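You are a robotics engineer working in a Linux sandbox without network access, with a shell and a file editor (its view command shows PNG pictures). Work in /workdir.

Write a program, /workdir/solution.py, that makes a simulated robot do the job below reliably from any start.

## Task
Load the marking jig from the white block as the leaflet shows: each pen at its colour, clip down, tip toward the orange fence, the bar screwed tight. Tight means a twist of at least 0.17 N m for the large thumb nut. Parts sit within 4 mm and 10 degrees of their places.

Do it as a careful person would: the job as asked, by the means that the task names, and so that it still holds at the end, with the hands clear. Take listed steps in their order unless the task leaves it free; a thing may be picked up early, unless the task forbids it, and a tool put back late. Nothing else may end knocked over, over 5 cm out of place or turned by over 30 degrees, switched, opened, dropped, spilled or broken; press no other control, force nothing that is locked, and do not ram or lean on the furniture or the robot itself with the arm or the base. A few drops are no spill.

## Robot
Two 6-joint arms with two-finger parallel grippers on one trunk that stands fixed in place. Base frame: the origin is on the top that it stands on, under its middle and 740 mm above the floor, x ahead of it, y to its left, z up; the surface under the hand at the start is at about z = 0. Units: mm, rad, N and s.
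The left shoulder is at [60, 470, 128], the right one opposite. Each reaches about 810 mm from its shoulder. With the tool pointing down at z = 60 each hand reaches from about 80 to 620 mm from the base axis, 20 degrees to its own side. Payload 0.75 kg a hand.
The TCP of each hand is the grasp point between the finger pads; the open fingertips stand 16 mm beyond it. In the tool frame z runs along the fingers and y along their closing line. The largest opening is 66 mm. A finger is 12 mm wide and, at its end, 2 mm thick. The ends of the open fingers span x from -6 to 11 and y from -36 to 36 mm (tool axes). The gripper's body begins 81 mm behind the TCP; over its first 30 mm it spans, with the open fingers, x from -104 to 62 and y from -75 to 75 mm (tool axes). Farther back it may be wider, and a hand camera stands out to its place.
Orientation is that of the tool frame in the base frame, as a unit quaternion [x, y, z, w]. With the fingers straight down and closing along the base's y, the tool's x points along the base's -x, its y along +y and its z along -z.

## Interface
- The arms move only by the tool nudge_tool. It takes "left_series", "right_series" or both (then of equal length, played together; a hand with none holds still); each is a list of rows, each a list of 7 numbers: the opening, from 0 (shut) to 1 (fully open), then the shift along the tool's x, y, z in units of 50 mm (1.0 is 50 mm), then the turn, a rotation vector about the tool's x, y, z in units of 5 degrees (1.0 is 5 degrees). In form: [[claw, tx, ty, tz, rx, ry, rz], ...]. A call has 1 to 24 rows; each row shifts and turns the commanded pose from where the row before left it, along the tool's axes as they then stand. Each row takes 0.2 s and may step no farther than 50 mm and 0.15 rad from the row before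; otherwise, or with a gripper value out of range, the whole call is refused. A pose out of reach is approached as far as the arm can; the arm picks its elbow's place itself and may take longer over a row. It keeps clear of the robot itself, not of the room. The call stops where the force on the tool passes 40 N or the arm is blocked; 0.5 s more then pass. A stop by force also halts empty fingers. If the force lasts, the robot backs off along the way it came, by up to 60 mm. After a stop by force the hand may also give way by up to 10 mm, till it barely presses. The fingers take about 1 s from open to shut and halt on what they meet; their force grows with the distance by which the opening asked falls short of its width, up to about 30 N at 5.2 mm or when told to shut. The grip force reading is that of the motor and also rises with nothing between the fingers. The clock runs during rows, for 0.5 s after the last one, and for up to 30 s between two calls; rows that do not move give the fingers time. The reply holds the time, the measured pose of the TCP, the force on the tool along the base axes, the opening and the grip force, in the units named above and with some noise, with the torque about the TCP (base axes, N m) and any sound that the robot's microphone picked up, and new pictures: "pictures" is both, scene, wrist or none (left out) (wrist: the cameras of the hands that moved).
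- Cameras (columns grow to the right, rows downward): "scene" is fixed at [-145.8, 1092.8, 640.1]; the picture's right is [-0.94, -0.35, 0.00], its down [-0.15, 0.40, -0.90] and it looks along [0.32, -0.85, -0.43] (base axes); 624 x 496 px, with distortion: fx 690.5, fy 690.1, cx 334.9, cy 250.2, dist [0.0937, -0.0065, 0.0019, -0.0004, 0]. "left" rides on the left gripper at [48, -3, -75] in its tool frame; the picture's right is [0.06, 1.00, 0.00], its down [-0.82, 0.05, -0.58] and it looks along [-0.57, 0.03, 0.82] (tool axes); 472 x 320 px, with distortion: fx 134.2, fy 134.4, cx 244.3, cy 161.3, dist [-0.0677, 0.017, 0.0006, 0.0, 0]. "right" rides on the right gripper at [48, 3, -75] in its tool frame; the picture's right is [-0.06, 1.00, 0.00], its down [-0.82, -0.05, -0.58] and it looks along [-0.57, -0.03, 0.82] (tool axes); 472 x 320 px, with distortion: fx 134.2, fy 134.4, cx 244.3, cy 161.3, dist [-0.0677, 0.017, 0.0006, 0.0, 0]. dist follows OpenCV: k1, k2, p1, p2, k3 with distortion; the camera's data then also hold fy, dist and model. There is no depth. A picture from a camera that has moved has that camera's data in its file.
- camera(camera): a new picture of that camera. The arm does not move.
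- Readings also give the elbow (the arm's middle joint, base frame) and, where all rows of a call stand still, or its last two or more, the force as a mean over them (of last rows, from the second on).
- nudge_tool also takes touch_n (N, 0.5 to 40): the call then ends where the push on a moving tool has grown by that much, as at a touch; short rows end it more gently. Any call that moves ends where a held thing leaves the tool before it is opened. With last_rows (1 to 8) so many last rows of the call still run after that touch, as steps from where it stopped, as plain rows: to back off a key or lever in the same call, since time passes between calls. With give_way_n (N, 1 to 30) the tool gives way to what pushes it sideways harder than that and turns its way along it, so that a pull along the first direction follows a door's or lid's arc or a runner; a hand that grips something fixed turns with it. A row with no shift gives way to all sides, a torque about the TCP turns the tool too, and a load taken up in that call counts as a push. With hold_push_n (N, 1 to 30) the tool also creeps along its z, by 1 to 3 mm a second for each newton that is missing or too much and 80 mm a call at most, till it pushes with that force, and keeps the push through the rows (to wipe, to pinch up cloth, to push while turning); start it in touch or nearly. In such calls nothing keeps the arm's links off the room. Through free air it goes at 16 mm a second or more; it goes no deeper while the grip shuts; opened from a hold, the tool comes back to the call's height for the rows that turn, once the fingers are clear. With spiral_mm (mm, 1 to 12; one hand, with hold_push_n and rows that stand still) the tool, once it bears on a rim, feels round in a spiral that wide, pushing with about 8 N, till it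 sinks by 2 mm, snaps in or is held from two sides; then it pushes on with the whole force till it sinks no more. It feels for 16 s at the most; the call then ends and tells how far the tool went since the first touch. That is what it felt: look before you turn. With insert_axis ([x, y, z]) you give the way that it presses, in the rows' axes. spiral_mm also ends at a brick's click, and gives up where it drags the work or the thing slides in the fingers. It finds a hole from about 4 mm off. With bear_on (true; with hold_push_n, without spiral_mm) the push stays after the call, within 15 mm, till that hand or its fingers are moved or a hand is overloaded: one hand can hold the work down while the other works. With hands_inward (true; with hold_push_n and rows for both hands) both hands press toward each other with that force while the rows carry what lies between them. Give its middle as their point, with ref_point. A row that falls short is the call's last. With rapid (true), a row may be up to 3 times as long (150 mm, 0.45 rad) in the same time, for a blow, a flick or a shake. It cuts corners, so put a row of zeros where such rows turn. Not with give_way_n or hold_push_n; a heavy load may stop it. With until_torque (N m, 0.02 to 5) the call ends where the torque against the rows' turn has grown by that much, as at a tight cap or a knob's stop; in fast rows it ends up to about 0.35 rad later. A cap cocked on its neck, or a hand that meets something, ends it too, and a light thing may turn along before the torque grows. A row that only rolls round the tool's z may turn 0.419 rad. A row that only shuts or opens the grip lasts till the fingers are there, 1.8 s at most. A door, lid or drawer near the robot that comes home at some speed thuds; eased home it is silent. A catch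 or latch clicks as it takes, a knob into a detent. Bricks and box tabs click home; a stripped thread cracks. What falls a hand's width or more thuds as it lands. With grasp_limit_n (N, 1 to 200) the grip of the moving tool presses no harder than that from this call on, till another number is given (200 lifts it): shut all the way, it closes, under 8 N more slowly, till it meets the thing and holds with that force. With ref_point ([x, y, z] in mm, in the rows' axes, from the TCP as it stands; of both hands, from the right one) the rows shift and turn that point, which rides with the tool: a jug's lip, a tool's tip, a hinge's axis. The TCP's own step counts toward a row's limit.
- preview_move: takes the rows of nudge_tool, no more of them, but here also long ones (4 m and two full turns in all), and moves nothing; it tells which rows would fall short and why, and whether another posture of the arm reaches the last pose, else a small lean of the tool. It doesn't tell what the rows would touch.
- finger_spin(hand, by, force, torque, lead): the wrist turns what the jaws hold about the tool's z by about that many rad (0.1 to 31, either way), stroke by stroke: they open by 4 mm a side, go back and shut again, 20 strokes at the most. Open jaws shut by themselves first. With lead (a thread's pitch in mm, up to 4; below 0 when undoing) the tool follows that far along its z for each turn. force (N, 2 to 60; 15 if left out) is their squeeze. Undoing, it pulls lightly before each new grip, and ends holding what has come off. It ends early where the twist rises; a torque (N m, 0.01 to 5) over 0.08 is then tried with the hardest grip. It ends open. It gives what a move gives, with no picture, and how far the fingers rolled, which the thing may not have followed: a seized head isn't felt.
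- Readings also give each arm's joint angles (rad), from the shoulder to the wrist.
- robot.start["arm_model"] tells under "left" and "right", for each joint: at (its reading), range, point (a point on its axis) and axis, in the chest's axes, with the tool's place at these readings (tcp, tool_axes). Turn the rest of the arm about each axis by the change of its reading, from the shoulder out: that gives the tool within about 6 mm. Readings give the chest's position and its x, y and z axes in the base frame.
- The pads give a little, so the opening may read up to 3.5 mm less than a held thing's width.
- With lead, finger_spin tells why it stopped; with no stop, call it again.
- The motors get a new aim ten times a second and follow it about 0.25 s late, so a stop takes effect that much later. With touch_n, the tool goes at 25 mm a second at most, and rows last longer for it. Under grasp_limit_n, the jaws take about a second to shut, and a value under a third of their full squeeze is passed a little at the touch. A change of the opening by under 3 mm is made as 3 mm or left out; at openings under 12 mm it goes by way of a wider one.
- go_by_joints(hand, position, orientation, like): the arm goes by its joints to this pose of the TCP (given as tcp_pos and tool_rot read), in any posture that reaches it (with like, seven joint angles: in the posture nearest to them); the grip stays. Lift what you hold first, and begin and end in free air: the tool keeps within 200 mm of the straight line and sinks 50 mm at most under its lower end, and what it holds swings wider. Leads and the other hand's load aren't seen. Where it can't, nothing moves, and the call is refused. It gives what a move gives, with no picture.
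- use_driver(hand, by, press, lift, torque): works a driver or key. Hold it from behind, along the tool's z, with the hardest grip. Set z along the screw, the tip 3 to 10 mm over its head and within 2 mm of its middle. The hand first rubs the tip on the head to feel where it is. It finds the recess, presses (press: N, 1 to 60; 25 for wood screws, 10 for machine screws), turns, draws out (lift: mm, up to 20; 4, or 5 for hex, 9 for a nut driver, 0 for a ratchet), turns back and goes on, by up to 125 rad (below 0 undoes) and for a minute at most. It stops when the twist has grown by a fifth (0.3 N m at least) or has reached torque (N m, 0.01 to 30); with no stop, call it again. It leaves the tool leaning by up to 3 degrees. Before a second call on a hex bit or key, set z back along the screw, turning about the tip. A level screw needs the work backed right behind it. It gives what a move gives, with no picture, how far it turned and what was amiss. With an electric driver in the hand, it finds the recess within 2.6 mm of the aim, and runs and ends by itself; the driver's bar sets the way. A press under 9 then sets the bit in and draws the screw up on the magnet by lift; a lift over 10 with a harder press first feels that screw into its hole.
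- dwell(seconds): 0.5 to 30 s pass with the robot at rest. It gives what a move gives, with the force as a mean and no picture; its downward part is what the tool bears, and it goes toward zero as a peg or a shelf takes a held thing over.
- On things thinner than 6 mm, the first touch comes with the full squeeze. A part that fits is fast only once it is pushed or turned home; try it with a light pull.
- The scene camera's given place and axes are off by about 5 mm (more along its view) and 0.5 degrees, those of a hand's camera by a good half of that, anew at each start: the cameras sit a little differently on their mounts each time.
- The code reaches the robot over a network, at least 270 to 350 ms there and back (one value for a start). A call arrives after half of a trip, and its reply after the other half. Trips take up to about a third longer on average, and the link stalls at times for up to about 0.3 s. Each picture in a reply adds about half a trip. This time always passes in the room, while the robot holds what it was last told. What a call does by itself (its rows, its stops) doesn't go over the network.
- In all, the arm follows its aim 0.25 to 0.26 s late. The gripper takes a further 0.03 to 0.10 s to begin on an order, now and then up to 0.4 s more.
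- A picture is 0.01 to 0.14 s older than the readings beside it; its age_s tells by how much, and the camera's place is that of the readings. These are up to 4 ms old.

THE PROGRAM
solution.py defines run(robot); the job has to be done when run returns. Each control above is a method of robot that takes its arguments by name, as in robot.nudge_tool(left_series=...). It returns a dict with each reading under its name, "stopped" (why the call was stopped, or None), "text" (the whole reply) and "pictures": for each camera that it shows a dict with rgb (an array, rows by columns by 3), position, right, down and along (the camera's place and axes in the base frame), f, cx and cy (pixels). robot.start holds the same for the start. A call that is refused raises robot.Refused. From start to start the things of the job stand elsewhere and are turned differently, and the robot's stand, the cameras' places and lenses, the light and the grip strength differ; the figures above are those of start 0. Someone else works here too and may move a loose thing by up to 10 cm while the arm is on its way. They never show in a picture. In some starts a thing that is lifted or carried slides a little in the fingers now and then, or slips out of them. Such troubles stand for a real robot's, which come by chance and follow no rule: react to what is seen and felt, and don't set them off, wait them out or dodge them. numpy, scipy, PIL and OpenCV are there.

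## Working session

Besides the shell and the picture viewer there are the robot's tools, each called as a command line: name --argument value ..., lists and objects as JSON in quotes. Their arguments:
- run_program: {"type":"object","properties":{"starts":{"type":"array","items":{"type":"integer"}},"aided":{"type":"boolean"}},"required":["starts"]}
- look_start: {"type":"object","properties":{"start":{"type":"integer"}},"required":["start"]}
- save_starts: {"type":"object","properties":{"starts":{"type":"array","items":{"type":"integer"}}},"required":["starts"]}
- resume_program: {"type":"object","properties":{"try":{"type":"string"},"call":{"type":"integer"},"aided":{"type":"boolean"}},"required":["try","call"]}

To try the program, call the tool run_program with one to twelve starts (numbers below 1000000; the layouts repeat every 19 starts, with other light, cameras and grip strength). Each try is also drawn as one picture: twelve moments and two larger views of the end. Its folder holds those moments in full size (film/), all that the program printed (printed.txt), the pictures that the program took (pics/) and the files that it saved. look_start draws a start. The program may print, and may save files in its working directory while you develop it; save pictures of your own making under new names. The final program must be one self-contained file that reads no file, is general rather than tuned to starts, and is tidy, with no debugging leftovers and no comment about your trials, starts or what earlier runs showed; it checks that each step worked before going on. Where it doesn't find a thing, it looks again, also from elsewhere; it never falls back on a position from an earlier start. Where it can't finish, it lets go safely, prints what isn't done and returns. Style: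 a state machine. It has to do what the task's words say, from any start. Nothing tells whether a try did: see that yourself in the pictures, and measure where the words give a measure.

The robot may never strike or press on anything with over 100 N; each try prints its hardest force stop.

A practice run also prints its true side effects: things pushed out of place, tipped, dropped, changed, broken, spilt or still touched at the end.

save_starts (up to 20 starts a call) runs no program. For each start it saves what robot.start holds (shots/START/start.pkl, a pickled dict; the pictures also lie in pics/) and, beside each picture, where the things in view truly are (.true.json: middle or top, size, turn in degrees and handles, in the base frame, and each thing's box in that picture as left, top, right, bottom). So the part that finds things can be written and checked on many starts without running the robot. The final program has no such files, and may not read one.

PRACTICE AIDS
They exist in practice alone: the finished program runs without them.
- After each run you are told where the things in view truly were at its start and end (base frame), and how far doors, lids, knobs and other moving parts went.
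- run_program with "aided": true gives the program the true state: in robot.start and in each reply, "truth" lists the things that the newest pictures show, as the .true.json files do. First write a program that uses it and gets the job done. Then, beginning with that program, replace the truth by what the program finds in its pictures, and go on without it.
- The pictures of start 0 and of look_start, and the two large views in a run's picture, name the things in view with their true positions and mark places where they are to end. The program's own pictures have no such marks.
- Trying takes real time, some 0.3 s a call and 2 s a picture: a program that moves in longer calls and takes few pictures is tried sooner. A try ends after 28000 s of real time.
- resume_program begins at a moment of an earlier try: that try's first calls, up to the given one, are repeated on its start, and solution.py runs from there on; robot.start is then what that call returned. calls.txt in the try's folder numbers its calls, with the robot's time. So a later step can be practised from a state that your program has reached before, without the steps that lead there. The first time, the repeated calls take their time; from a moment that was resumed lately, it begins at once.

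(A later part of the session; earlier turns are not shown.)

View /workdir/runs/042_start160/film.png

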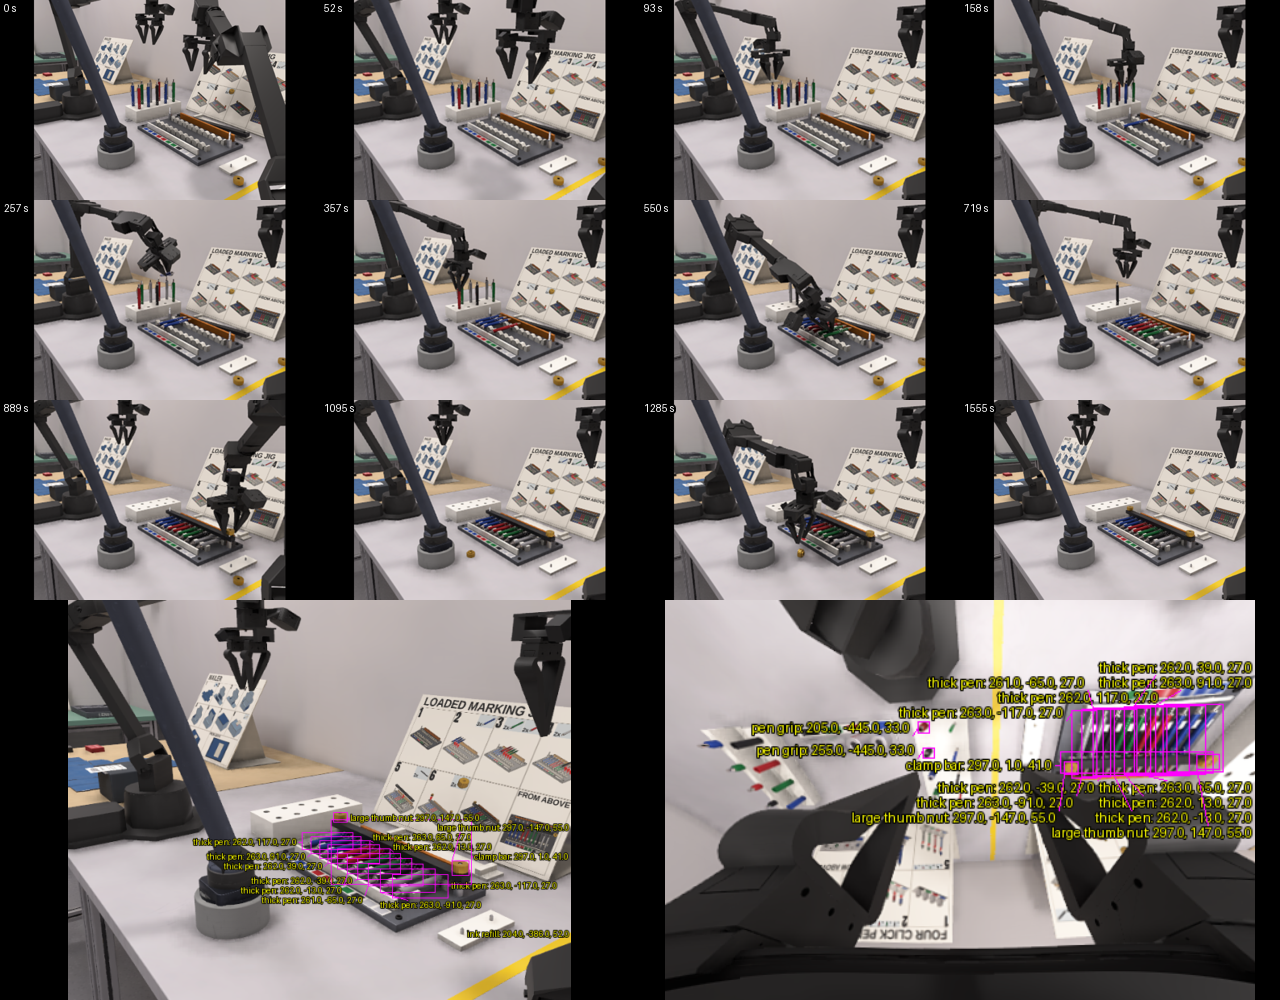

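run_program --starts '[167,168,169,170,171,172,173,174,175,176,177,178]'

```text
start 167: the program ran to its end; ended at 1314 s after 609 calls; force stops 0; side effects: none; picture: runs/043_start167/film.png
truly, at the start (base frame, mm): thick pen middle [301.0, 231.0, 76.0], turned 8.0 degrees; thick pen middle [259.0, 280.0, 76.0], turned -14.0 degrees; thick pen middle [385.0, 230.0, 76.0], turned 20.0 degrees; thick pen middle [385.0, 279.0, 76.0], turned 0.0 degrees; thick pen middle [259.0, 231.0, 76.0], turned -6.0 degrees; thick pen middle [301.0, 279.0, 76.0], turned 12.0 degrees; thick pen middle [427.0, 232.0, 76.0], turned -18.0 degrees; thick pen middle [343.0, 231.0, 76.0], turned 5.0 degrees; thick pen middle [427.0, 278.0, 76.0], turned 16.0 degrees; thick pen middle [343.0, 279.0, 76.0], turned -9.0 degrees; clamp bar middle [448.0, 48.0, 22.0], turned -96.0 degrees; large thumb nut middle [191.0, -94.0, 8.0], turned 44.0 degrees; large thumb nut middle [116.0, -291.0, 8.0], turned -1.0 degrees; leaflet middle [618.0, 22.0, 133.0], turned -92.0 degrees; ink refill middle [304.0, -386.0, 52.0], turned -90.0 degrees; ink refill middle [254.0, -386.0, 52.0], turned -90.0 degrees
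truly, at the end (base frame, mm): thick pen middle [312.0, 117.0, 27.0], turned 90.0 degrees; thick pen middle [313.0, 65.0, 27.0], turned 90.0 degrees; thick pen middle [313.0, 91.0, 27.0], turned -90.0 degrees; thick pen middle [311.0, 13.0, 27.0], turned 90.0 degrees; thick pen middle [312.0, 39.0, 27.0], turned -90.0 degrees; thick pen middle [312.0, -39.0, 27.0], turned 90.0 degrees; thick pen middle [310.0, -13.0, 27.0], turned -90.0 degrees; thick pen middle [310.0, -65.0, 27.0], turned -90.0 degrees; thick pen middle [314.0, -117.0, 27.0], turned -90.0 degrees; thick pen middle [312.0, -91.0, 27.0], turned 90.0 degrees; clamp bar middle [346.0, -1.0, 41.0], turned -90.0 degrees; large thumb nut middle [347.0, 147.0, 55.0], turned 25.0 degrees; large thumb nut middle [347.0, -147.0, 55.0], turned -22.0 degrees; ink refill middle [254.0, -386.0, 52.0], turned -90.0 degrees; ink refill middle [304.0, -386.0, 52.0], turned -90.0 degrees; ink refill middle [354.0, -386.0, 52.0], turned -90.0 degrees
The jig is loaded.

start 168: the program ran to its end; ended at 1203 s after 553 calls; force stops 0; side effects: none; picture: runs/043_start168/film.png
truly, at the start (base frame, mm): thick pen middle [301.0, 231.0, 76.0], turned 8.0 degrees; thick pen middle [259.0, 280.0, 76.0], turned -14.0 degrees; thick pen middle [385.0, 230.0, 76.0], turned 20.0 degrees; thick pen middle [385.0, 279.0, 76.0], turned 0.0 degrees; thick pen middle [259.0, 231.0, 76.0], turned -6.0 degrees; thick pen middle [301.0, 279.0, 76.0], turned 12.0 degrees; thick pen middle [427.0, 232.0, 76.0], turned -18.0 degrees; thick pen middle [343.0, 231.0, 76.0], turned 5.0 degrees; thick pen middle [427.0, 278.0, 76.0], turned 16.0 degrees; thick pen middle [343.0, 279.0, 76.0], turned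 -9.0 degrees; clamp bar middle [441.0, -26.0, 15.0], turned -104.0 degrees; large thumb nut middle [308.0, -294.0, 8.0], turned 17.0 degrees; large thumb nut middle [136.0, -274.0, 8.0], turned -45.0 degrees; pen grip middle [405.0, -445.0, 33.0], turned -70.0 degrees; ink refill middle [404.0, -386.0, 52.0], turned -90.0 degrees; pen grip middle [355.0, -445.0, 33.0], turned -90.0 degrees
truly, at the end (base frame, mm): thick pen middle [313.0, 117.0, 27.0], turned 90.0 degrees; thick pen middle [313.0, 65.0, 27.0], turned 90.0 degrees; thick pen middle [312.0, 91.0, 27.0], turned -90.0 degrees; thick pen middle [312.0, 13.0, 27.0], turned -90.0 degrees; thick pen middle [312.0, 39.0, 27.0], turned -90.0 degrees; thick pen middle [312.0, -39.0, 27.0], turned -90.0 degrees; thick pen middle [312.0, -13.0, 27.0], turned -90.0 degrees; thick pen middle [312.0, -65.0, 27.0], turned 90.0 degrees; thick pen middle [313.0, -117.0, 27.0], turned -90.0 degrees; thick pen middle [312.0, -91.0, 27.0], turned -90.0 degrees; clamp bar middle [348.0, 0.0, 41.0], turned -90.0 degrees; large thumb nut middle [347.0, -147.0, 55.0], turned -6.0 degrees; large thumb nut middle [347.0, 147.0, 55.0], turned 143.0 degrees; ink refill middle [254.0, -386.0, 52.0], turned -90.0 degrees; ink refill middle [304.0, -386.0, 52.0], turned -90.0 degrees; ink refill middle [354.0, -386.0, 52.0], turned -90.0 degrees
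The jig is loaded.

start 169: the program ran to its end; ended at 1457 s after 681 calls; force stops 0; side effects: none; picture: runs/043_start169/film.png
truly, at the start (base frame, mm): thick pen middle [301.0, 231.0, 76.0], turned 8.0 degrees; thick pen middle [259.0, 280.0, 76.0], turned -14.0 degrees; thick pen middle [385.0, 230.0, 76.0], turned 20.0 degrees; thick pen middle [385.0, 279.0, 76.0], turned 0.0 degrees; thick pen middle [259.0, 231.0, 76.0], turned -6.0 degrees; thick pen middle [301.0, 279.0, 76.0], turned 12.0 degrees; thick pen middle [427.0, 232.0, 76.0], turned -18.0 degrees; thick pen middle [343.0, 231.0, 76.0], turned 5.0 degrees; thick pen middle [427.0, 279.0, 76.0], turned 16.0 degrees; thick pen middle [343.0, 280.0, 76.0], turned -9.0 degrees; clamp bar middle [460.0, 0.0, 22.0], turned -90.0 degrees; large thumb nut middle [421.0, -193.0, 8.0], turned 173.0 degrees; large thumb nut middle [335.0, -181.0, 13.0], turned 165.0 degrees; leaflet middle [605.0, 75.0, 133.0], turned -95.0 degrees; ink refill middle [304.0, -386.0, 52.0], turned -90.0 degrees; ink refill middle [254.0, -386.0, 52.0], turned -90.0 degrees
truly, at the end (base frame, mm): thick pen middle [312.0, 117.0, 27.0], turned 90.0 degrees; thick pen middle [312.0, 65.0, 27.0], turned 90.0 degrees; thick pen middle [312.0, 91.0, 27.0], turned 90.0 degrees; thick pen middle [311.0, 13.0, 27.0], turned -90.0 degrees; thick pen middle [312.0, 39.0, 27.0], turned 90.0 degrees; thick pen middle [314.0, -39.0, 27.0], turned 90.0 degrees; thick pen middle [313.0, -13.0, 27.0], turned -90.0 degrees; thick pen middle [311.0, -65.0, 27.0], turned -90.0 degrees; thick pen middle [312.0, -117.0, 27.0], turned -90.0 degrees; thick pen middle [312.0, -91.0, 27.0], turned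 -90.0 degrees; clamp bar middle [346.0, 1.0, 41.0], turned -90.0 degrees; large thumb nut middle [347.0, -147.0, 55.0], turned 137.0 degrees; large thumb nut middle [347.0, 147.0, 55.0], turned -156.0 degrees; ink refill middle [254.0, -386.0, 52.0], turned -90.0 degrees; ink refill middle [304.0, -386.0, 52.0], turned -90.0 degrees; ink refill middle [354.0, -386.0, 52.0], turned -90.0 degrees
set_nut: stopped in row 6 (right hand): the held thing left the tool; the commanded pose is now the measured one
screw_nut: the nut is not on the right stud
lift_nut: stopped in row 6 (right hand): the held thing left the tool; the commanded pose is now the measured one
The jig is loaded.

start 170: the program ran to its end; ended at 1256 s after 576 calls; force stops 0; side effects: none; picture: runs/043_start170/film.png
truly, at the start (base frame, mm): thick pen middle [301.0, 231.0, 76.0], turned 8.0 degrees; thick pen middle [259.0, 280.0, 76.0], turned -14.0 degrees; thick pen middle [385.0, 230.0, 76.0], turned 20.0 degrees; thick pen middle [385.0, 279.0, 76.0], turned 0.0 degrees; thick pen middle [259.0, 231.0, 76.0], turned -6.0 degrees; thick pen middle [301.0, 279.0, 76.0], turned 12.0 degrees; thick pen middle [427.0, 232.0, 76.0], turned -18.0 degrees; thick pen middle [343.0, 231.0, 76.0], turned 5.0 degrees; thick pen middle [427.0, 278.0, 76.0], turned 16.0 degrees; thick pen middle [343.0, 279.0, 76.0], turned -9.0 degrees; clamp bar middle [460.0, 0.0, 22.0], turned -90.0 degrees; large thumb nut middle [157.0, -77.0, 8.0], turned -111.0 degrees; large thumb nut middle [191.0, -202.0, 8.0], turned 109.0 degrees; pen grip middle [405.0, -445.0, 33.0], turned -70.0 degrees; ink refill middle [404.0, -386.0, 52.0], turned -90.0 degrees; pen grip middle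 [355.0, -445.0, 33.0], turned -90.0 degrees
truly, at the end (base frame, mm): thick pen middle [312.0, 117.0, 27.0], turned 90.0 degrees; thick pen middle [313.0, 65.0, 27.0], turned 90.0 degrees; thick pen middle [311.0, 91.0, 27.0], turned -90.0 degrees; thick pen middle [313.0, 13.0, 27.0], turned 90.0 degrees; thick pen middle [313.0, 39.0, 27.0], turned 90.0 degrees; thick pen middle [314.0, -39.0, 27.0], turned 90.0 degrees; thick pen middle [312.0, -13.0, 27.0], turned 90.0 degrees; thick pen middle [312.0, -65.0, 27.0], turned 90.0 degrees; thick pen middle [312.0, -117.0, 27.0], turned 90.0 degrees; thick pen middle [311.0, -91.0, 27.0], turned -90.0 degrees; clamp bar middle [346.0, 0.0, 41.0], turned -90.0 degrees; large thumb nut middle [347.0, 147.0, 55.0], turned 49.0 degrees; large thumb nut middle [347.0, -147.0, 55.0], turned 86.0 degrees; ink refill middle [254.0, -386.0, 52.0], turned -90.0 degrees; ink refill middle [304.0, -386.0, 52.0], turned -90.0 degrees; ink refill middle [354.0, -386.0, 52.0], turned -90.0 degrees
set_nut: the nut has slid in the fingers
The jig is loaded.

start 171: the program ran to its end; ended at 1207 s after 554 calls; force stops 0; side effects: none; picture: runs/043_start171/film.png
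truly, at the start (base frame, mm): thick pen middle [251.0, 281.0, 76.0], turned 8.0 degrees; thick pen middle [209.0, 330.0, 76.0], turned -14.0 degrees; thick pen middle [335.0, 280.0, 76.0], turned 20.0 degrees; thick pen middle [335.0, 329.0, 76.0], turned 0.0 degrees; thick pen middle [209.0, 281.0, 76.0], turned -6.0 degrees; thick pen middle [251.0, 329.0, 76.0], turned 12.0 degrees; thick pen middle [377.0, 282.0, 76.0], turned -18.0 degrees; thick pen middle [293.0, 281.0, 76.0], turned 5.0 degrees; thick pen middle [377.0, 328.0, 76.0], turned 16.0 degrees; thick pen middle [293.0, 329.0, 76.0], turned -9.0 degrees; clamp bar middle [403.0, 45.0, 22.0], turned -90.0 degrees; large thumb nut middle [395.0, -204.0, 8.0], turned 79.0 degrees; pen grip middle [355.0, -395.0, 33.0], turned -70.0 degrees; ink refill middle [354.0, -336.0, 52.0], turned -90.0 degrees; pen grip middle [305.0, -395.0, 33.0], turned -90.0 degrees; ink refill middle [304.0, -336.0, 52.0], turned -90.0 degrees
truly, at the end (base frame, mm): thick pen middle [263.0, 167.0, 27.0], turned -90.0 degrees; thick pen middle [263.0, 115.0, 27.0], turned 90.0 degrees; thick pen middle [262.0, 141.0, 27.0], turned -90.0 degrees; thick pen middle [263.0, 63.0, 27.0], turned 90.0 degrees; thick pen middle [262.0, 89.0, 27.0], turned -90.0 degrees; thick pen middle [263.0, 11.0, 27.0], turned 90.0 degrees; thick pen middle [261.0, 37.0, 27.0], turned 90.0 degrees; thick pen middle [262.0, -15.0, 27.0], turned 90.0 degrees; thick pen middle [261.0, -67.0, 27.0], turned 90.0 degrees; thick pen middle [262.0, -41.0, 27.0], turned 90.0 degrees; clamp bar middle [296.0, 49.0, 41.0], turned -90.0 degrees; large thumb nut middle [297.0, 197.0, 55.0], turned -92.0 degrees; large thumb nut middle [297.0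, -97.0, 55.0], turned 2.0 degrees; ink refill middle [204.0, -336.0, 52.0], turned -90.0 degrees; ink refill middle [254.0, -336.0, 52.0], turned -90.0 degrees; ink refill middle [304.0, -336.0, 52.0], turned -90.0 degrees
The jig is loaded.

start 172: the program ran to its end; ended at 1325 s after 612 calls; force stops 0; side effects: none; picture: runs/043_start172/film.png
truly, at the start (base frame, mm): thick pen middle [301.0, 231.0, 76.0], turned 8.0 degrees; thick pen middle [259.0, 280.0, 76.0], turned -14.0 degrees; thick pen middle [385.0, 230.0, 76.0], turned 20.0 degrees; thick pen middle [385.0, 279.0, 76.0], turned 0.0 degrees; thick pen middle [259.0, 231.0, 76.0], turned -6.0 degrees; thick pen middle [301.0, 279.0, 76.0], turned 12.0 degrees; thick pen middle [427.0, 232.0, 76.0], turned -18.0 degrees; thick pen middle [343.0, 231.0, 76.0], turned 5.0 degrees; thick pen middle [427.0, 279.0, 76.0], turned 16.0 degrees; thick pen middle [343.0, 280.0, 76.0], turned -9.0 degrees; clamp bar middle [460.0, 0.0, 22.0], turned -90.0 degrees; large thumb nut middle [417.0, -150.0, 8.0], turned -86.0 degrees; large thumb nut middle [230.0, -281.0, 8.0], turned 86.0 degrees; leaflet middle [586.0, 13.0, 133.0], turned -91.0 degrees; ink refill middle [304.0, -386.0, 52.0], turned -90.0 degrees; ink refill middle [254.0, -386.0, 52.0], turned -90.0 degrees
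truly, at the end (base frame, mm): thick pen middle [313.0, 117.0, 27.0], turned 90.0 degrees; thick pen middle [313.0, 65.0, 27.0], turned -90.0 degrees; thick pen middle [313.0, 91.0, 27.0], turned -90.0 degrees; thick pen middle [312.0, 13.0, 27.0], turned 90.0 degrees; thick pen middle [312.0, 39.0, 27.0], turned 90.0 degrees; thick pen middle [311.0, -39.0, 27.0], turned -90.0 degrees; thick pen middle [311.0, -13.0, 27.0], turned -90.0 degrees; thick pen middle [311.0, -65.0, 27.0], turned 90.0 degrees; thick pen middle [312.0, -117.0, 27.0], turned -90.0 degrees; thick pen middle [313.0, -91.0, 27.0], turned -90.0 degrees; clamp bar middle [347.0, 0.0, 41.0], turned -90.0 degrees; large thumb nut middle [347.0, 147.0, 55.0], turned 75.0 degrees; large thumb nut middle [347.0, -147.0, 55.0], turned 60.0 degrees; ink refill middle [254.0, -386.0, 52.0], turned -90.0 degrees; pen grip middle [255.0, -445.0, 33.0], turned -80.0 degrees; pen grip middle [305.0, -445.0, 33.0], turned -60.0 degrees
lift_nut: the nut is no longer there
The jig is loaded.

start 173: the program ran to its end; ended at 1283 s after 586 calls; force stops 0; side effects: none; picture: runs/043_start173/film.png
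truly, at the start (base frame, mm): thick pen middle [301.0, 331.0, 76.0], turned 8.0 degrees; thick pen middle [259.0, 380.0, 76.0], turned -14.0 degrees; thick pen middle [385.0, 330.0, 76.0], turned 20.0 degrees; thick pen middle [385.0, 379.0, 76.0], turned 0.0 degrees; thick pen middle [259.0, 331.0, 76.0], turned -6.0 degrees; thick pen middle [301.0, 379.0, 76.0], turned 12.0 degrees; thick pen middle [427.0, 332.0, 76.0], turned -18.0 degrees; thick pen middle [343.0, 331.0, 76.0], turned 5.0 degrees; thick pen middle [427.0, 378.0, 76.0], turned 16.0 degrees; thick pen middle [343.0, 379.0, 76.0], turned -9.0 degrees; clamp bar middle [460.0, 100.0, 22.0], turned -90.0 degrees; large thumb nut middle [94.0, -58.0, 8.0], turned -146.0 degrees; large thumb nut middle [194.0, 86.0, 8.0], turned -110.0 degrees; pen grip middle [405.0, -345.0, 33.0], turned -70.0 degrees; pen grip middle [355.0, -345.0, 33.0], turned -90.0 degrees; pen grip middle [305.0, -345.0, 33.0], turned -60.0 degrees
truly, at the end (base frame, mm): thick pen middle [312.0, 217.0, 27.0], turned 90.0 degrees; thick pen middle [312.0, 165.0, 27.0], turned 90.0 degrees; thick pen middle [313.0, 191.0, 27.0], turned 90.0 degrees; thick pen middle [313.0, 113.0, 27.0], turned 90.0 degrees; thick pen middle [312.0, 139.0, 27.0], turned 90.0 degrees; thick pen middle [312.0, 61.0, 27.0], turned -90.0 degrees; thick pen middle [312.0, 87.0, 27.0], turned -90.0 degrees; thick pen middle [311.0, 35.0, 27.0], turned -90.0 degrees; thick pen middle [312.0, -17.0, 27.0], turned 90.0 degrees; thick pen middle [314.0, 9.0, 27.0], turned -90.0 degrees; clamp bar middle [347.0, 100.0, 41.0], turned -90.0 degrees; large thumb nut middle [347.0, -47.0, 55.0], turned -164.0 degrees; large thumb nut middle [347.0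, 247.0, 55.0], turned -129.0 degrees; ink refill middle [254.0, -286.0, 52.0], turned -90.0 degrees; ink refill middle [304.0, -286.0, 52.0], turned -90.0 degrees; ink refill middle [354.0, -286.0, 52.0], turned -90.0 degrees
lift_nut: the nut is no longer there
The jig is loaded.

start 174: the program ran to its end; ended at 1383 s after 623 calls; force stops 0; side effects: none; picture: runs/043_start174/film.png
truly, at the start (base frame, mm): thick pen middle [301.0, 231.0, 76.0], turned 8.0 degrees; thick pen middle [259.0, 280.0, 76.0], turned -14.0 degrees; thick pen middle [385.0, 230.0, 76.0], turned 20.0 degrees; thick pen middle [385.0, 279.0, 76.0], turned 0.0 degrees; thick pen middle [259.0, 231.0, 76.0], turned -6.0 degrees; thick pen middle [301.0, 279.0, 76.0], turned 12.0 degrees; thick pen middle [427.0, 232.0, 76.0], turned -18.0 degrees; thick pen middle [343.0, 231.0, 76.0], turned 5.0 degrees; thick pen middle [427.0, 278.0, 76.0], turned 16.0 degrees; thick pen middle [343.0, 279.0, 76.0], turned -9.0 degrees; clamp bar middle [460.0, 0.0, 22.0], turned -90.0 degrees; large thumb nut middle [310.0, -217.0, 16.0], turned -152.0 degrees; large thumb nut middle [111.0, -116.0, 8.0], turned 168.0 degrees; pen grip middle [405.0, -445.0, 33.0], turned -70.0 degrees; ink refill middle [404.0, -386.0, 52.0], turned -90.0 degrees; pen grip middle [355.0, -445.0, 33.0], turned -90.0 degrees
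truly, at the end (base frame, mm): thick pen middle [312.0, 117.0, 27.0], turned -90.0 degrees; thick pen middle [312.0, 65.0, 27.0], turned 90.0 degrees; thick pen middle [313.0, 91.0, 27.0], turned 90.0 degrees; thick pen middle [313.0, 13.0, 27.0], turned 90.0 degrees; thick pen middle [311.0, 39.0, 27.0], turned 90.0 degrees; thick pen middle [311.0, -39.0, 27.0], turned 90.0 degrees; thick pen middle [312.0, -13.0, 27.0], turned 90.0 degrees; thick pen middle [312.0, -65.0, 27.0], turned 90.0 degrees; thick pen middle [312.0, -117.0, 27.0], turned -90.0 degrees; thick pen middle [314.0, -91.0, 27.0], turned 90.0 degrees; clamp bar middle [346.0, -1.0, 41.0], turned -90.0 degrees; large thumb nut middle [347.0, -147.0, 55.0], turned -173.0 degrees; large thumb nut middle [347.0, 147.0, 55.0], turned 143.0 degrees; ink refill middle [354.0, -386.0, 52.0], turned -90.0 degrees; pen grip middle [255.0, -445.0, 33.0], turned -80.0 degrees; pen grip middle [305.0, -445.0, 33.0], turned -60.0 degrees
lift_nut: the nut is no longer there
The jig is loaded.

start 175: the program ran to its end; ended at 1325 s after 593 calls; force stops 0; side effects: none; picture: runs/043_start175/film.png
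truly, at the start (base frame, mm): thick pen middle [301.0, 331.0, 76.0], turned 8.0 degrees; thick pen middle [259.0, 380.0, 76.0], turned -14.0 degrees; thick pen middle [385.0, 330.0, 76.0], turned 20.0 degrees; thick pen middle [385.0, 379.0, 76.0], turned 0.0 degrees; thick pen middle [259.0, 331.0, 76.0], turned -6.0 degrees; thick pen middle [301.0, 379.0, 76.0], turned 12.0 degrees; thick pen middle [427.0, 332.0, 76.0], turned -18.0 degrees; thick pen middle [343.0, 331.0, 76.0], turned 5.0 degrees; thick pen middle [427.0, 378.0, 76.0], turned 16.0 degrees; thick pen middle [343.0, 379.0, 76.0], turned -9.0 degrees; clamp bar middle [453.0, -39.0, 20.0], turned -89.0 degrees; large thumb nut middle [208.0, -156.0, 8.0], turned 30.0 degrees; large thumb nut middle [239.0, -207.0, 8.0], turned 109.0 degrees; pen grip middle [405.0, -345.0, 33.0], turned -70.0 degrees; pen grip middle [355.0, -345.0, 33.0], turned -90.0 degrees; pen grip middle [305.0, -345.0, 33.0], turned -60.0 degrees
truly, at the end (base frame, mm): thick pen middle [313.0, 217.0, 27.0], turned 90.0 degrees; thick pen middle [312.0, 165.0, 27.0], turned 90.0 degrees; thick pen middle [313.0, 191.0, 27.0], turned -90.0 degrees; thick pen middle [313.0, 113.0, 27.0], turned -90.0 degrees; thick pen middle [312.0, 139.0, 27.0], turned 90.0 degrees; thick pen middle [313.0, 61.0, 27.0], turned 90.0 degrees; thick pen middle [312.0, 87.0, 27.0], turned -90.0 degrees; thick pen middle [311.0, 35.0, 27.0], turned -90.0 degrees; thick pen middle [310.0, -17.0, 27.0], turned -90.0 degrees; thick pen middle [312.0, 9.0, 27.0], turned 90.0 degrees; clamp bar middle [346.0, 100.0, 41.0], turned -90.0 degrees; large thumb nut middle [347.0, 247.0, 55.0], turned 8.0 degrees; large thumb nut middle [347.0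, -47.0, 55.0], turned 115.0 degrees; ink refill middle [254.0, -286.0, 52.0], turned -90.0 degrees; ink refill middle [304.0, -286.0, 52.0], turned -90.0 degrees; ink refill middle [354.0, -286.0, 52.0], turned -90.0 degrees
set_nut: the nut has slid in the fingers
The jig is loaded.

start 176: the program ran to its end; ended at 1281 s after 585 calls; force stops 0; side effects: none; picture: runs/043_start176/film.png
truly, at the start (base frame, mm): thick pen middle [251.0, 281.0, 76.0], turned 8.0 degrees; thick pen middle [209.0, 330.0, 76.0], turned -14.0 degrees; thick pen middle [335.0, 280.0, 76.0], turned 20.0 degrees; thick pen middle [335.0, 329.0, 76.0], turned 0.0 degrees; thick pen middle [209.0, 281.0, 76.0], turned -6.0 degrees; thick pen middle [251.0, 329.0, 76.0], turned 12.0 degrees; thick pen middle [377.0, 282.0, 76.0], turned -18.0 degrees; thick pen middle [293.0, 281.0, 76.0], turned 5.0 degrees; thick pen middle [377.0, 328.0, 76.0], turned 16.0 degrees; thick pen middle [293.0, 329.0, 76.0], turned -9.0 degrees; clamp bar middle [375.0, 67.0, 20.0], turned -81.0 degrees; large thumb nut middle [402.0, -142.0, 8.0], turned -86.0 degrees; large thumb nut middle [107.0, 81.0, 8.0], turned -75.0 degrees; pen grip middle [355.0, -395.0, 33.0], turned -70.0 degrees; ink refill middle [354.0, -336.0, 52.0], turned -90.0 degrees; pen grip middle [305.0, -395.0, 33.0], turned -90.0 degrees
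truly, at the end (base frame, mm): thick pen middle [262.0, 167.0, 27.0], turned -90.0 degrees; thick pen middle [262.0, 115.0, 27.0], turned 90.0 degrees; thick pen middle [262.0, 141.0, 27.0], turned -90.0 degrees; thick pen middle [261.0, 63.0, 27.0], turned 90.0 degrees; thick pen middle [261.0, 89.0, 27.0], turned 90.0 degrees; thick pen middle [262.0, 11.0, 27.0], turned -90.0 degrees; thick pen middle [261.0, 37.0, 27.0], turned -90.0 degrees; thick pen middle [262.0, -15.0, 27.0], turned -90.0 degrees; thick pen middle [263.0, -67.0, 27.0], turned 90.0 degrees; thick pen middle [261.0, -41.0, 27.0], turned 90.0 degrees; clamp bar middle [296.0, 50.0, 41.0], turned -90.0 degrees; large thumb nut middle [297.0, -97.0, 55.0], turned -108.0 degrees; large thumb nut middle [297.0, 197.0, 55.0], turned -99.0 degrees; ink refill middle [204.0, -336.0, 52.0], turned -90.0 degrees; ink refill middle [254.0, -336.0, 52.0], turned -90.0 degrees; ink refill middle [304.0, -336.0, 52.0], turned -90.0 degrees
lift_nut: the nut is no longer there
The jig is loaded.

start 177: the program ran to its end; ended at 1256 s after 606 calls; force stops 0; side effects: none; picture: runs/043_start177/film.png
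truly, at the start (base frame, mm): thick pen middle [301.0, 231.0, 76.0], turned 8.0 degrees; thick pen middle [259.0, 280.0, 76.0], turned -14.0 degrees; thick pen middle [385.0, 230.0, 76.0], turned 20.0 degrees; thick pen middle [385.0, 279.0, 76.0], turned 0.0 degrees; thick pen middle [259.0, 231.0, 76.0], turned -6.0 degrees; thick pen middle [301.0, 279.0, 76.0], turned 12.0 degrees; thick pen middle [427.0, 232.0, 76.0], turned -18.0 degrees; thick pen middle [343.0, 231.0, 76.0], turned 5.0 degrees; thick pen middle [427.0, 279.0, 76.0], turned 16.0 degrees; thick pen middle [343.0, 280.0, 76.0], turned -9.0 degrees; clamp bar middle [467.0, -4.0, 22.0], turned -89.0 degrees; large thumb nut middle [152.0, -278.0, 8.0], turned 91.0 degrees; large thumb nut middle [241.0, -184.0, 8.0], turned -145.0 degrees; leaflet middle [609.0, 71.0, 133.0], turned -85.0 degrees; ink refill middle [304.0, -386.0, 52.0], turned -90.0 degrees; ink refill middle [254.0, -386.0, 52.0], turned -90.0 degrees
truly, at the end (base frame, mm): thick pen middle [312.0, 117.0, 27.0], turned -90.0 degrees; thick pen middle [313.0, 65.0, 27.0], turned -90.0 degrees; thick pen middle [312.0, 91.0, 27.0], turned -90.0 degrees; thick pen middle [312.0, 13.0, 27.0], turned 90.0 degrees; thick pen middle [311.0, 39.0, 27.0], turned 90.0 degrees; thick pen middle [311.0, -39.0, 27.0], turned -90.0 degrees; thick pen middle [313.0, -13.0, 27.0], turned -90.0 degrees; thick pen middle [312.0, -65.0, 27.0], turned -90.0 degrees; thick pen middle [313.0, -117.0, 27.0], turned -90.0 degrees; thick pen middle [311.0, -91.0, 27.0], turned 90.0 degrees; clamp bar middle [346.0, -1.0, 41.0], turned -90.0 degrees; large thumb nut middle [347.0, -147.0, 55.0], turned 69.0 degrees; large thumb nut middle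 [347.0, 147.0, 55.0], turned 56.0 degrees; ink refill middle [254.0, -386.0, 52.0], turned -90.0 degrees; ink refill middle [304.0, -386.0, 52.0], turned -90.0 degrees; ink refill middle [354.0, -386.0, 52.0], turned -90.0 degrees
The jig is loaded.

start 178: the program ran to its end; ended at 1177 s after 547 calls; force stops 0; side effects: none; picture: runs/043_start178/film.png
truly, at the start (base frame, mm): thick pen middle [301.0, 231.0, 76.0], turned 8.0 degrees; thick pen middle [259.0, 280.0, 76.0], turned -14.0 degrees; thick pen middle [385.0, 230.0, 76.0], turned 20.0 degrees; thick pen middle [385.0, 279.0, 76.0], turned 0.0 degrees; thick pen middle [259.0, 231.0, 76.0], turned -6.0 degrees; thick pen middle [301.0, 279.0, 76.0], turned 12.0 degrees; thick pen middle [427.0, 232.0, 76.0], turned -18.0 degrees; thick pen middle [343.0, 231.0, 76.0], turned 5.0 degrees; thick pen middle [427.0, 278.0, 76.0], turned 16.0 degrees; thick pen middle [343.0, 279.0, 76.0], turned -9.0 degrees; clamp bar middle [448.0, -37.0, 22.0], turned -84.0 degrees; large thumb nut middle [167.0, -69.0, 8.0], turned -143.0 degrees; large thumb nut middle [201.0, -178.0, 8.0], turned -126.0 degrees; pen grip middle [405.0, -445.0, 33.0], turned -70.0 degrees; ink refill middle [404.0, -386.0, 52.0], turned -90.0 degrees; pen grip middle [355.0, -445.0, 33.0], turned -90.0 degrees
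truly, at the end (base frame, mm): thick pen middle [313.0, 117.0, 27.0], turned 90.0 degrees; thick pen middle [313.0, 65.0, 27.0], turned 90.0 degrees; thick pen middle [311.0, 91.0, 27.0], turned 90.0 degrees; thick pen middle [312.0, 13.0, 27.0], turned 90.0 degrees; thick pen middle [313.0, 39.0, 27.0], turned -90.0 degrees; thick pen middle [313.0, -39.0, 27.0], turned 90.0 degrees; thick pen middle [312.0, -13.0, 27.0], turned 90.0 degrees; thick pen middle [312.0, -65.0, 27.0], turned -90.0 degrees; thick pen middle [311.0, -117.0, 27.0], turned -90.0 degrees; thick pen middle [310.0, -91.0, 27.0], turned -90.0 degrees; clamp bar middle [347.0, 0.0, 41.0], turned -90.0 degrees; large thumb nut middle [347.0, 147.0, 55.0], turned -164.0 degrees; large thumb nut middle [347.0, -147.0, 55.0], turned -148.0 degrees; ink refill middle [354.0, -386.0, 52.0], turned -90.0 degrees; pen grip middle [255.0, -445.0, 33.0], turned -80.0 degrees; pen grip middle [305.0, -445.0, 33.0], turned -60.0 degrees
The jig is loaded.
```

```bash
cd /workdir && for s in 042_start156 042_start161 043_start170 043_start175; do echo "== $s"; grep -B22 "has slid" runs/$s/log.txt | cut -c1-140 | tail -20; done; echo; grep -h "nut on" runs/04[23]*/log.txt | awk '{gsub(/[\[\]]/," "); if ($5>2.5) n++; t++} END{print n" of "t}'
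```

```text
== 042_start156
look 109 left t=1063 n=159 good=0.86 tool [-0.4  0.3 -0. ] [-0.  -0.2 -0. ] 
   nut shift [0.26 0.78 0.  ]
   rim 1.0
== set_nut t 1065.8 calls 512 cpu 74 
look 110 left t=1069 n=292 good=0.82 tool [ 0.3 -0.1 -0.2] [-0.2 -0.2 -0. ] 
   hole in hand [ 0.    0.05 -0.  ]
look 111 left t=1073 n=281 good=0.81 tool [-0.2  0.3  0.1] [ 0.  -0.1  0. ] 
   hole in hand [ 0.    0.12 -0.  ]
      settle [-0.6  0.1 -2. ] -> [ 0.  -0.6 -0.7] [ 0.  -0.1 -0.1]
      settle [ 0.  -0.6 -0.7] -> [ 0.4 -0.6  0.2] [-0.1 -0.3 -0.1]
      settle [ 0.4 -0.6  0.2] -> [ 0.5 -0.5  0.3] [-0.1 -0.3 -0. ]
      settle [ 0.5 -0.5  0.3] -> [ 0.2  0.7 -0. ] [-0.2 -0.  -0.1]
      settle [ 0.2  0.7 -0. ] -> [ 0.   1.1 -0.3] [-0.1  0.1 -0.1]
      settle [ 0.   1.1 -0.3] -> [ 0.2  0.8 -0.2] [-0.1  0.1 -0.1]
      settle [ 0.2  0.8 -0.2] -> [ 0.1  0.5 -0.5] [-0.1  0.2 -0.3]
      settle [ 0.1  0.5 -0.5] -> [ 0.1  0.4 -0.4] [-0.1  0.2 -0.3]
   nut on [ 2.45 -0.24  6.38]
look 112 left t=1087 n=278 good=0.79 tool [ 0.1 -0.2 -0.1] [-0.   0.  -0.1] 
   hole in hand [ 2.11 -0.1  -0.  ]
set_nut: the nut has slid in the fingers
== 042_start161
look 107 left t=1082 n=136 good=0.83 tool [-0.6 -0.3  0.2] [ 0.  -0.1 -0.2] 
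   nut shift [-0.31  1.17  0.  ]
   rim 0.99
== set_nut t 1085.1 calls 518 cpu 74 
look 108 left t=1088 n=287 good=0.79 tool [ 0.7  0.2 -0.5] [-0.1 -0.   0. ] 
   hole in hand [-0.01  0.02  0.  ]
look 109 left t=1092 n=256 good=0.84 tool [-0.2 -0.2 -0.4] [ 0.   0.  -0.1] 
   hole in hand [ 0.    0.08 -0.  ]
      settle [-0.3 -0.7 -2.5] -> [-0.3 -0.7 -0.1] [ 0.1 -0.1  0.1]
      settle [-0.3 -0.7 -0.1] -> [1.  0.5 1.1] [-0.2 -0.1  0.5]
      settle [1.  0.5 1.1] -> [-0.8  0.7 -1.9] [0.4 0.3 0.3]
      settle [-0.8  0.7 -1.9] -> [ 1.1 -1.3  0.6] [ 0.1 -0.   0.2]
      settle [ 1.1 -1.3  0.6] -> [ 1.  -1.2  0.6] [-0.1 -0.2  0.2]
      settle [ 1.  -1.2  0.6] -> [ 0.7 -0.8  0.7] [-0.1 -0.2  0.2]
      settle [ 0.7 -0.8  0.7] -> [ 0.1 -0.1  1.7] [-0.1 -0.2  0.2]
      settle [ 0.1 -0.1  1.7] -> [-0.4  0.4 -0.7] [0.2 0.1 0.2]
   nut on [ 2.57 -0.83  7.78]
look 110 left t=1107 n=255 good=0.87 tool [-0.1 -0.   0.1] [-0.1 -0.   0. ] 
   hole in hand [ 1.5  -0.15  0.  ]
set_nut: the nut has slid in the fingers
== 043_start170
   nut plan [157.17 -77.2    7.5 ] [0. 0. 1.] left True [ 0.  0. -1.] [-1.  0.  0.] 44
look 100 left t=1039 n=270 good=0.61 tool [0.2 0.4 0.6] [-0. -0.  0.] 
   nut shift [-0.6   0.23  0.  ]
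look 101 left t=1046 n=181 good=0.65 tool [-0.3  0.1  0.5] [-0.1  0.  -0.2] 
   nut shift [-0.28 -0.16  0.  ]
   rim 0.99
== set_nut t 1049.9 calls 482 cpu 93 
look 102 left t=1053 n=258 good=0.71 tool [ 0.2 -0.  -0.2] [-0.1 -0.2  0. ] 
   hole in hand [ 0.58 -0.02  0.  ]
look 103 left t=1057 n=229 good=0.77 tool [-0.3 -0.1  0.1] [ 0.  -0.2 -0. ] 
   hole in hand [ 0.6  -0.12 -0.  ]
      settle [-0.9 -0.6 -1.2] -> [0.8 0.2 1.4] [-0.1 -0.2  0.2]
      settle [0.8 0.2 1.4] -> [-0.9  1.3 -0.7] [0.2 0.  0.1]
      settle [-0.9  1.3 -0.7] -> [-0.3 -0.9  0. ] [-0.2 -0.2  0.1]
      settle [-0.3 -0.9  0. ] -> [0.8 0.3 0.5] [ 0.  -0.1  0.1]
      settle [0.8 0.3 0.5] -> [ 0.1 -0.2  0.1] [-0.1  0.1  0.2]
   nut on [1.91 0.4  7.21]
look 104 left t=1068 n=223 good=0.79 tool [-0.3 -0.1  0.2] [ 0. -0. -0.] 
   hole in hand [ 1.8  -0.07  0.  ]
set_nut: the nut has slid in the fingers
== 043_start175
look 108 left t=1112 n=158 good=0.77 tool [-0.6  0.1 -0.2] [-0.  -0.2  0. ] 
   nut shift [-0.3  0.9  0. ]
   rim 1.0
== set_nut t 1115.8 calls 498 cpu 101 
look 109 left t=1120 n=259 good=0.72 tool [ 0.5 -0.  -0. ] [-0.2 -0.2  0. ] 
   hole in hand [-0.05 -0.    0.  ]
look 110 left t=1123 n=236 good=0.78 tool [-0.6  0.1 -0.2] [ 0.1 -0.2 -0.1] 
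   hole in hand [-0.01  0.08  0.  ]
      settle [-0.6 -0.6 -2.6] -> [-0.  -0.6  0.4] [-0.2 -0.2 -0. ]
      settle [-0.  -0.6  0.4] -> [ 0.2 -0.7  0.7] [-0.2 -0.2 -0. ]
      settle [ 0.2 -0.7  0.7] -> [0.8 0.2 0.9] [ 0.1 -0.3 -0.3]
      settle [0.8 0.2 0.9] -> [-0.6 -0.2 -0.8] [-0.   0.2 -0.2]
      settle [-0.6 -0.2 -0.8] -> [-0.8  0.1 -0.5] [ 0.1  0.3 -0.1]
      settle [-0.8  0.1 -0.5] -> [ 1.2 -1.3  1.2] [-0.2 -0.2 -0.1]
      settle [ 1.2 -1.3  1.2] -> [-0.5  0.8 -0.5] [ 0.1 -0.1 -0.2]
      settle [-0.5  0.8 -0.5] -> [-0.9  1.1  0.8] [ 0.1  0.2 -0. ]
   nut on [ 1.88 -1.23  6.92]
look 111 left t=1139 n=244 good=0.78 tool [ 0.  -0.1  0.3] [-0.1 -0.2 -0. ] 
   hole in hand [ 1.24 -0.26 -0.  ]
set_nut: the nut has slid in the fingers

5 of 53
```

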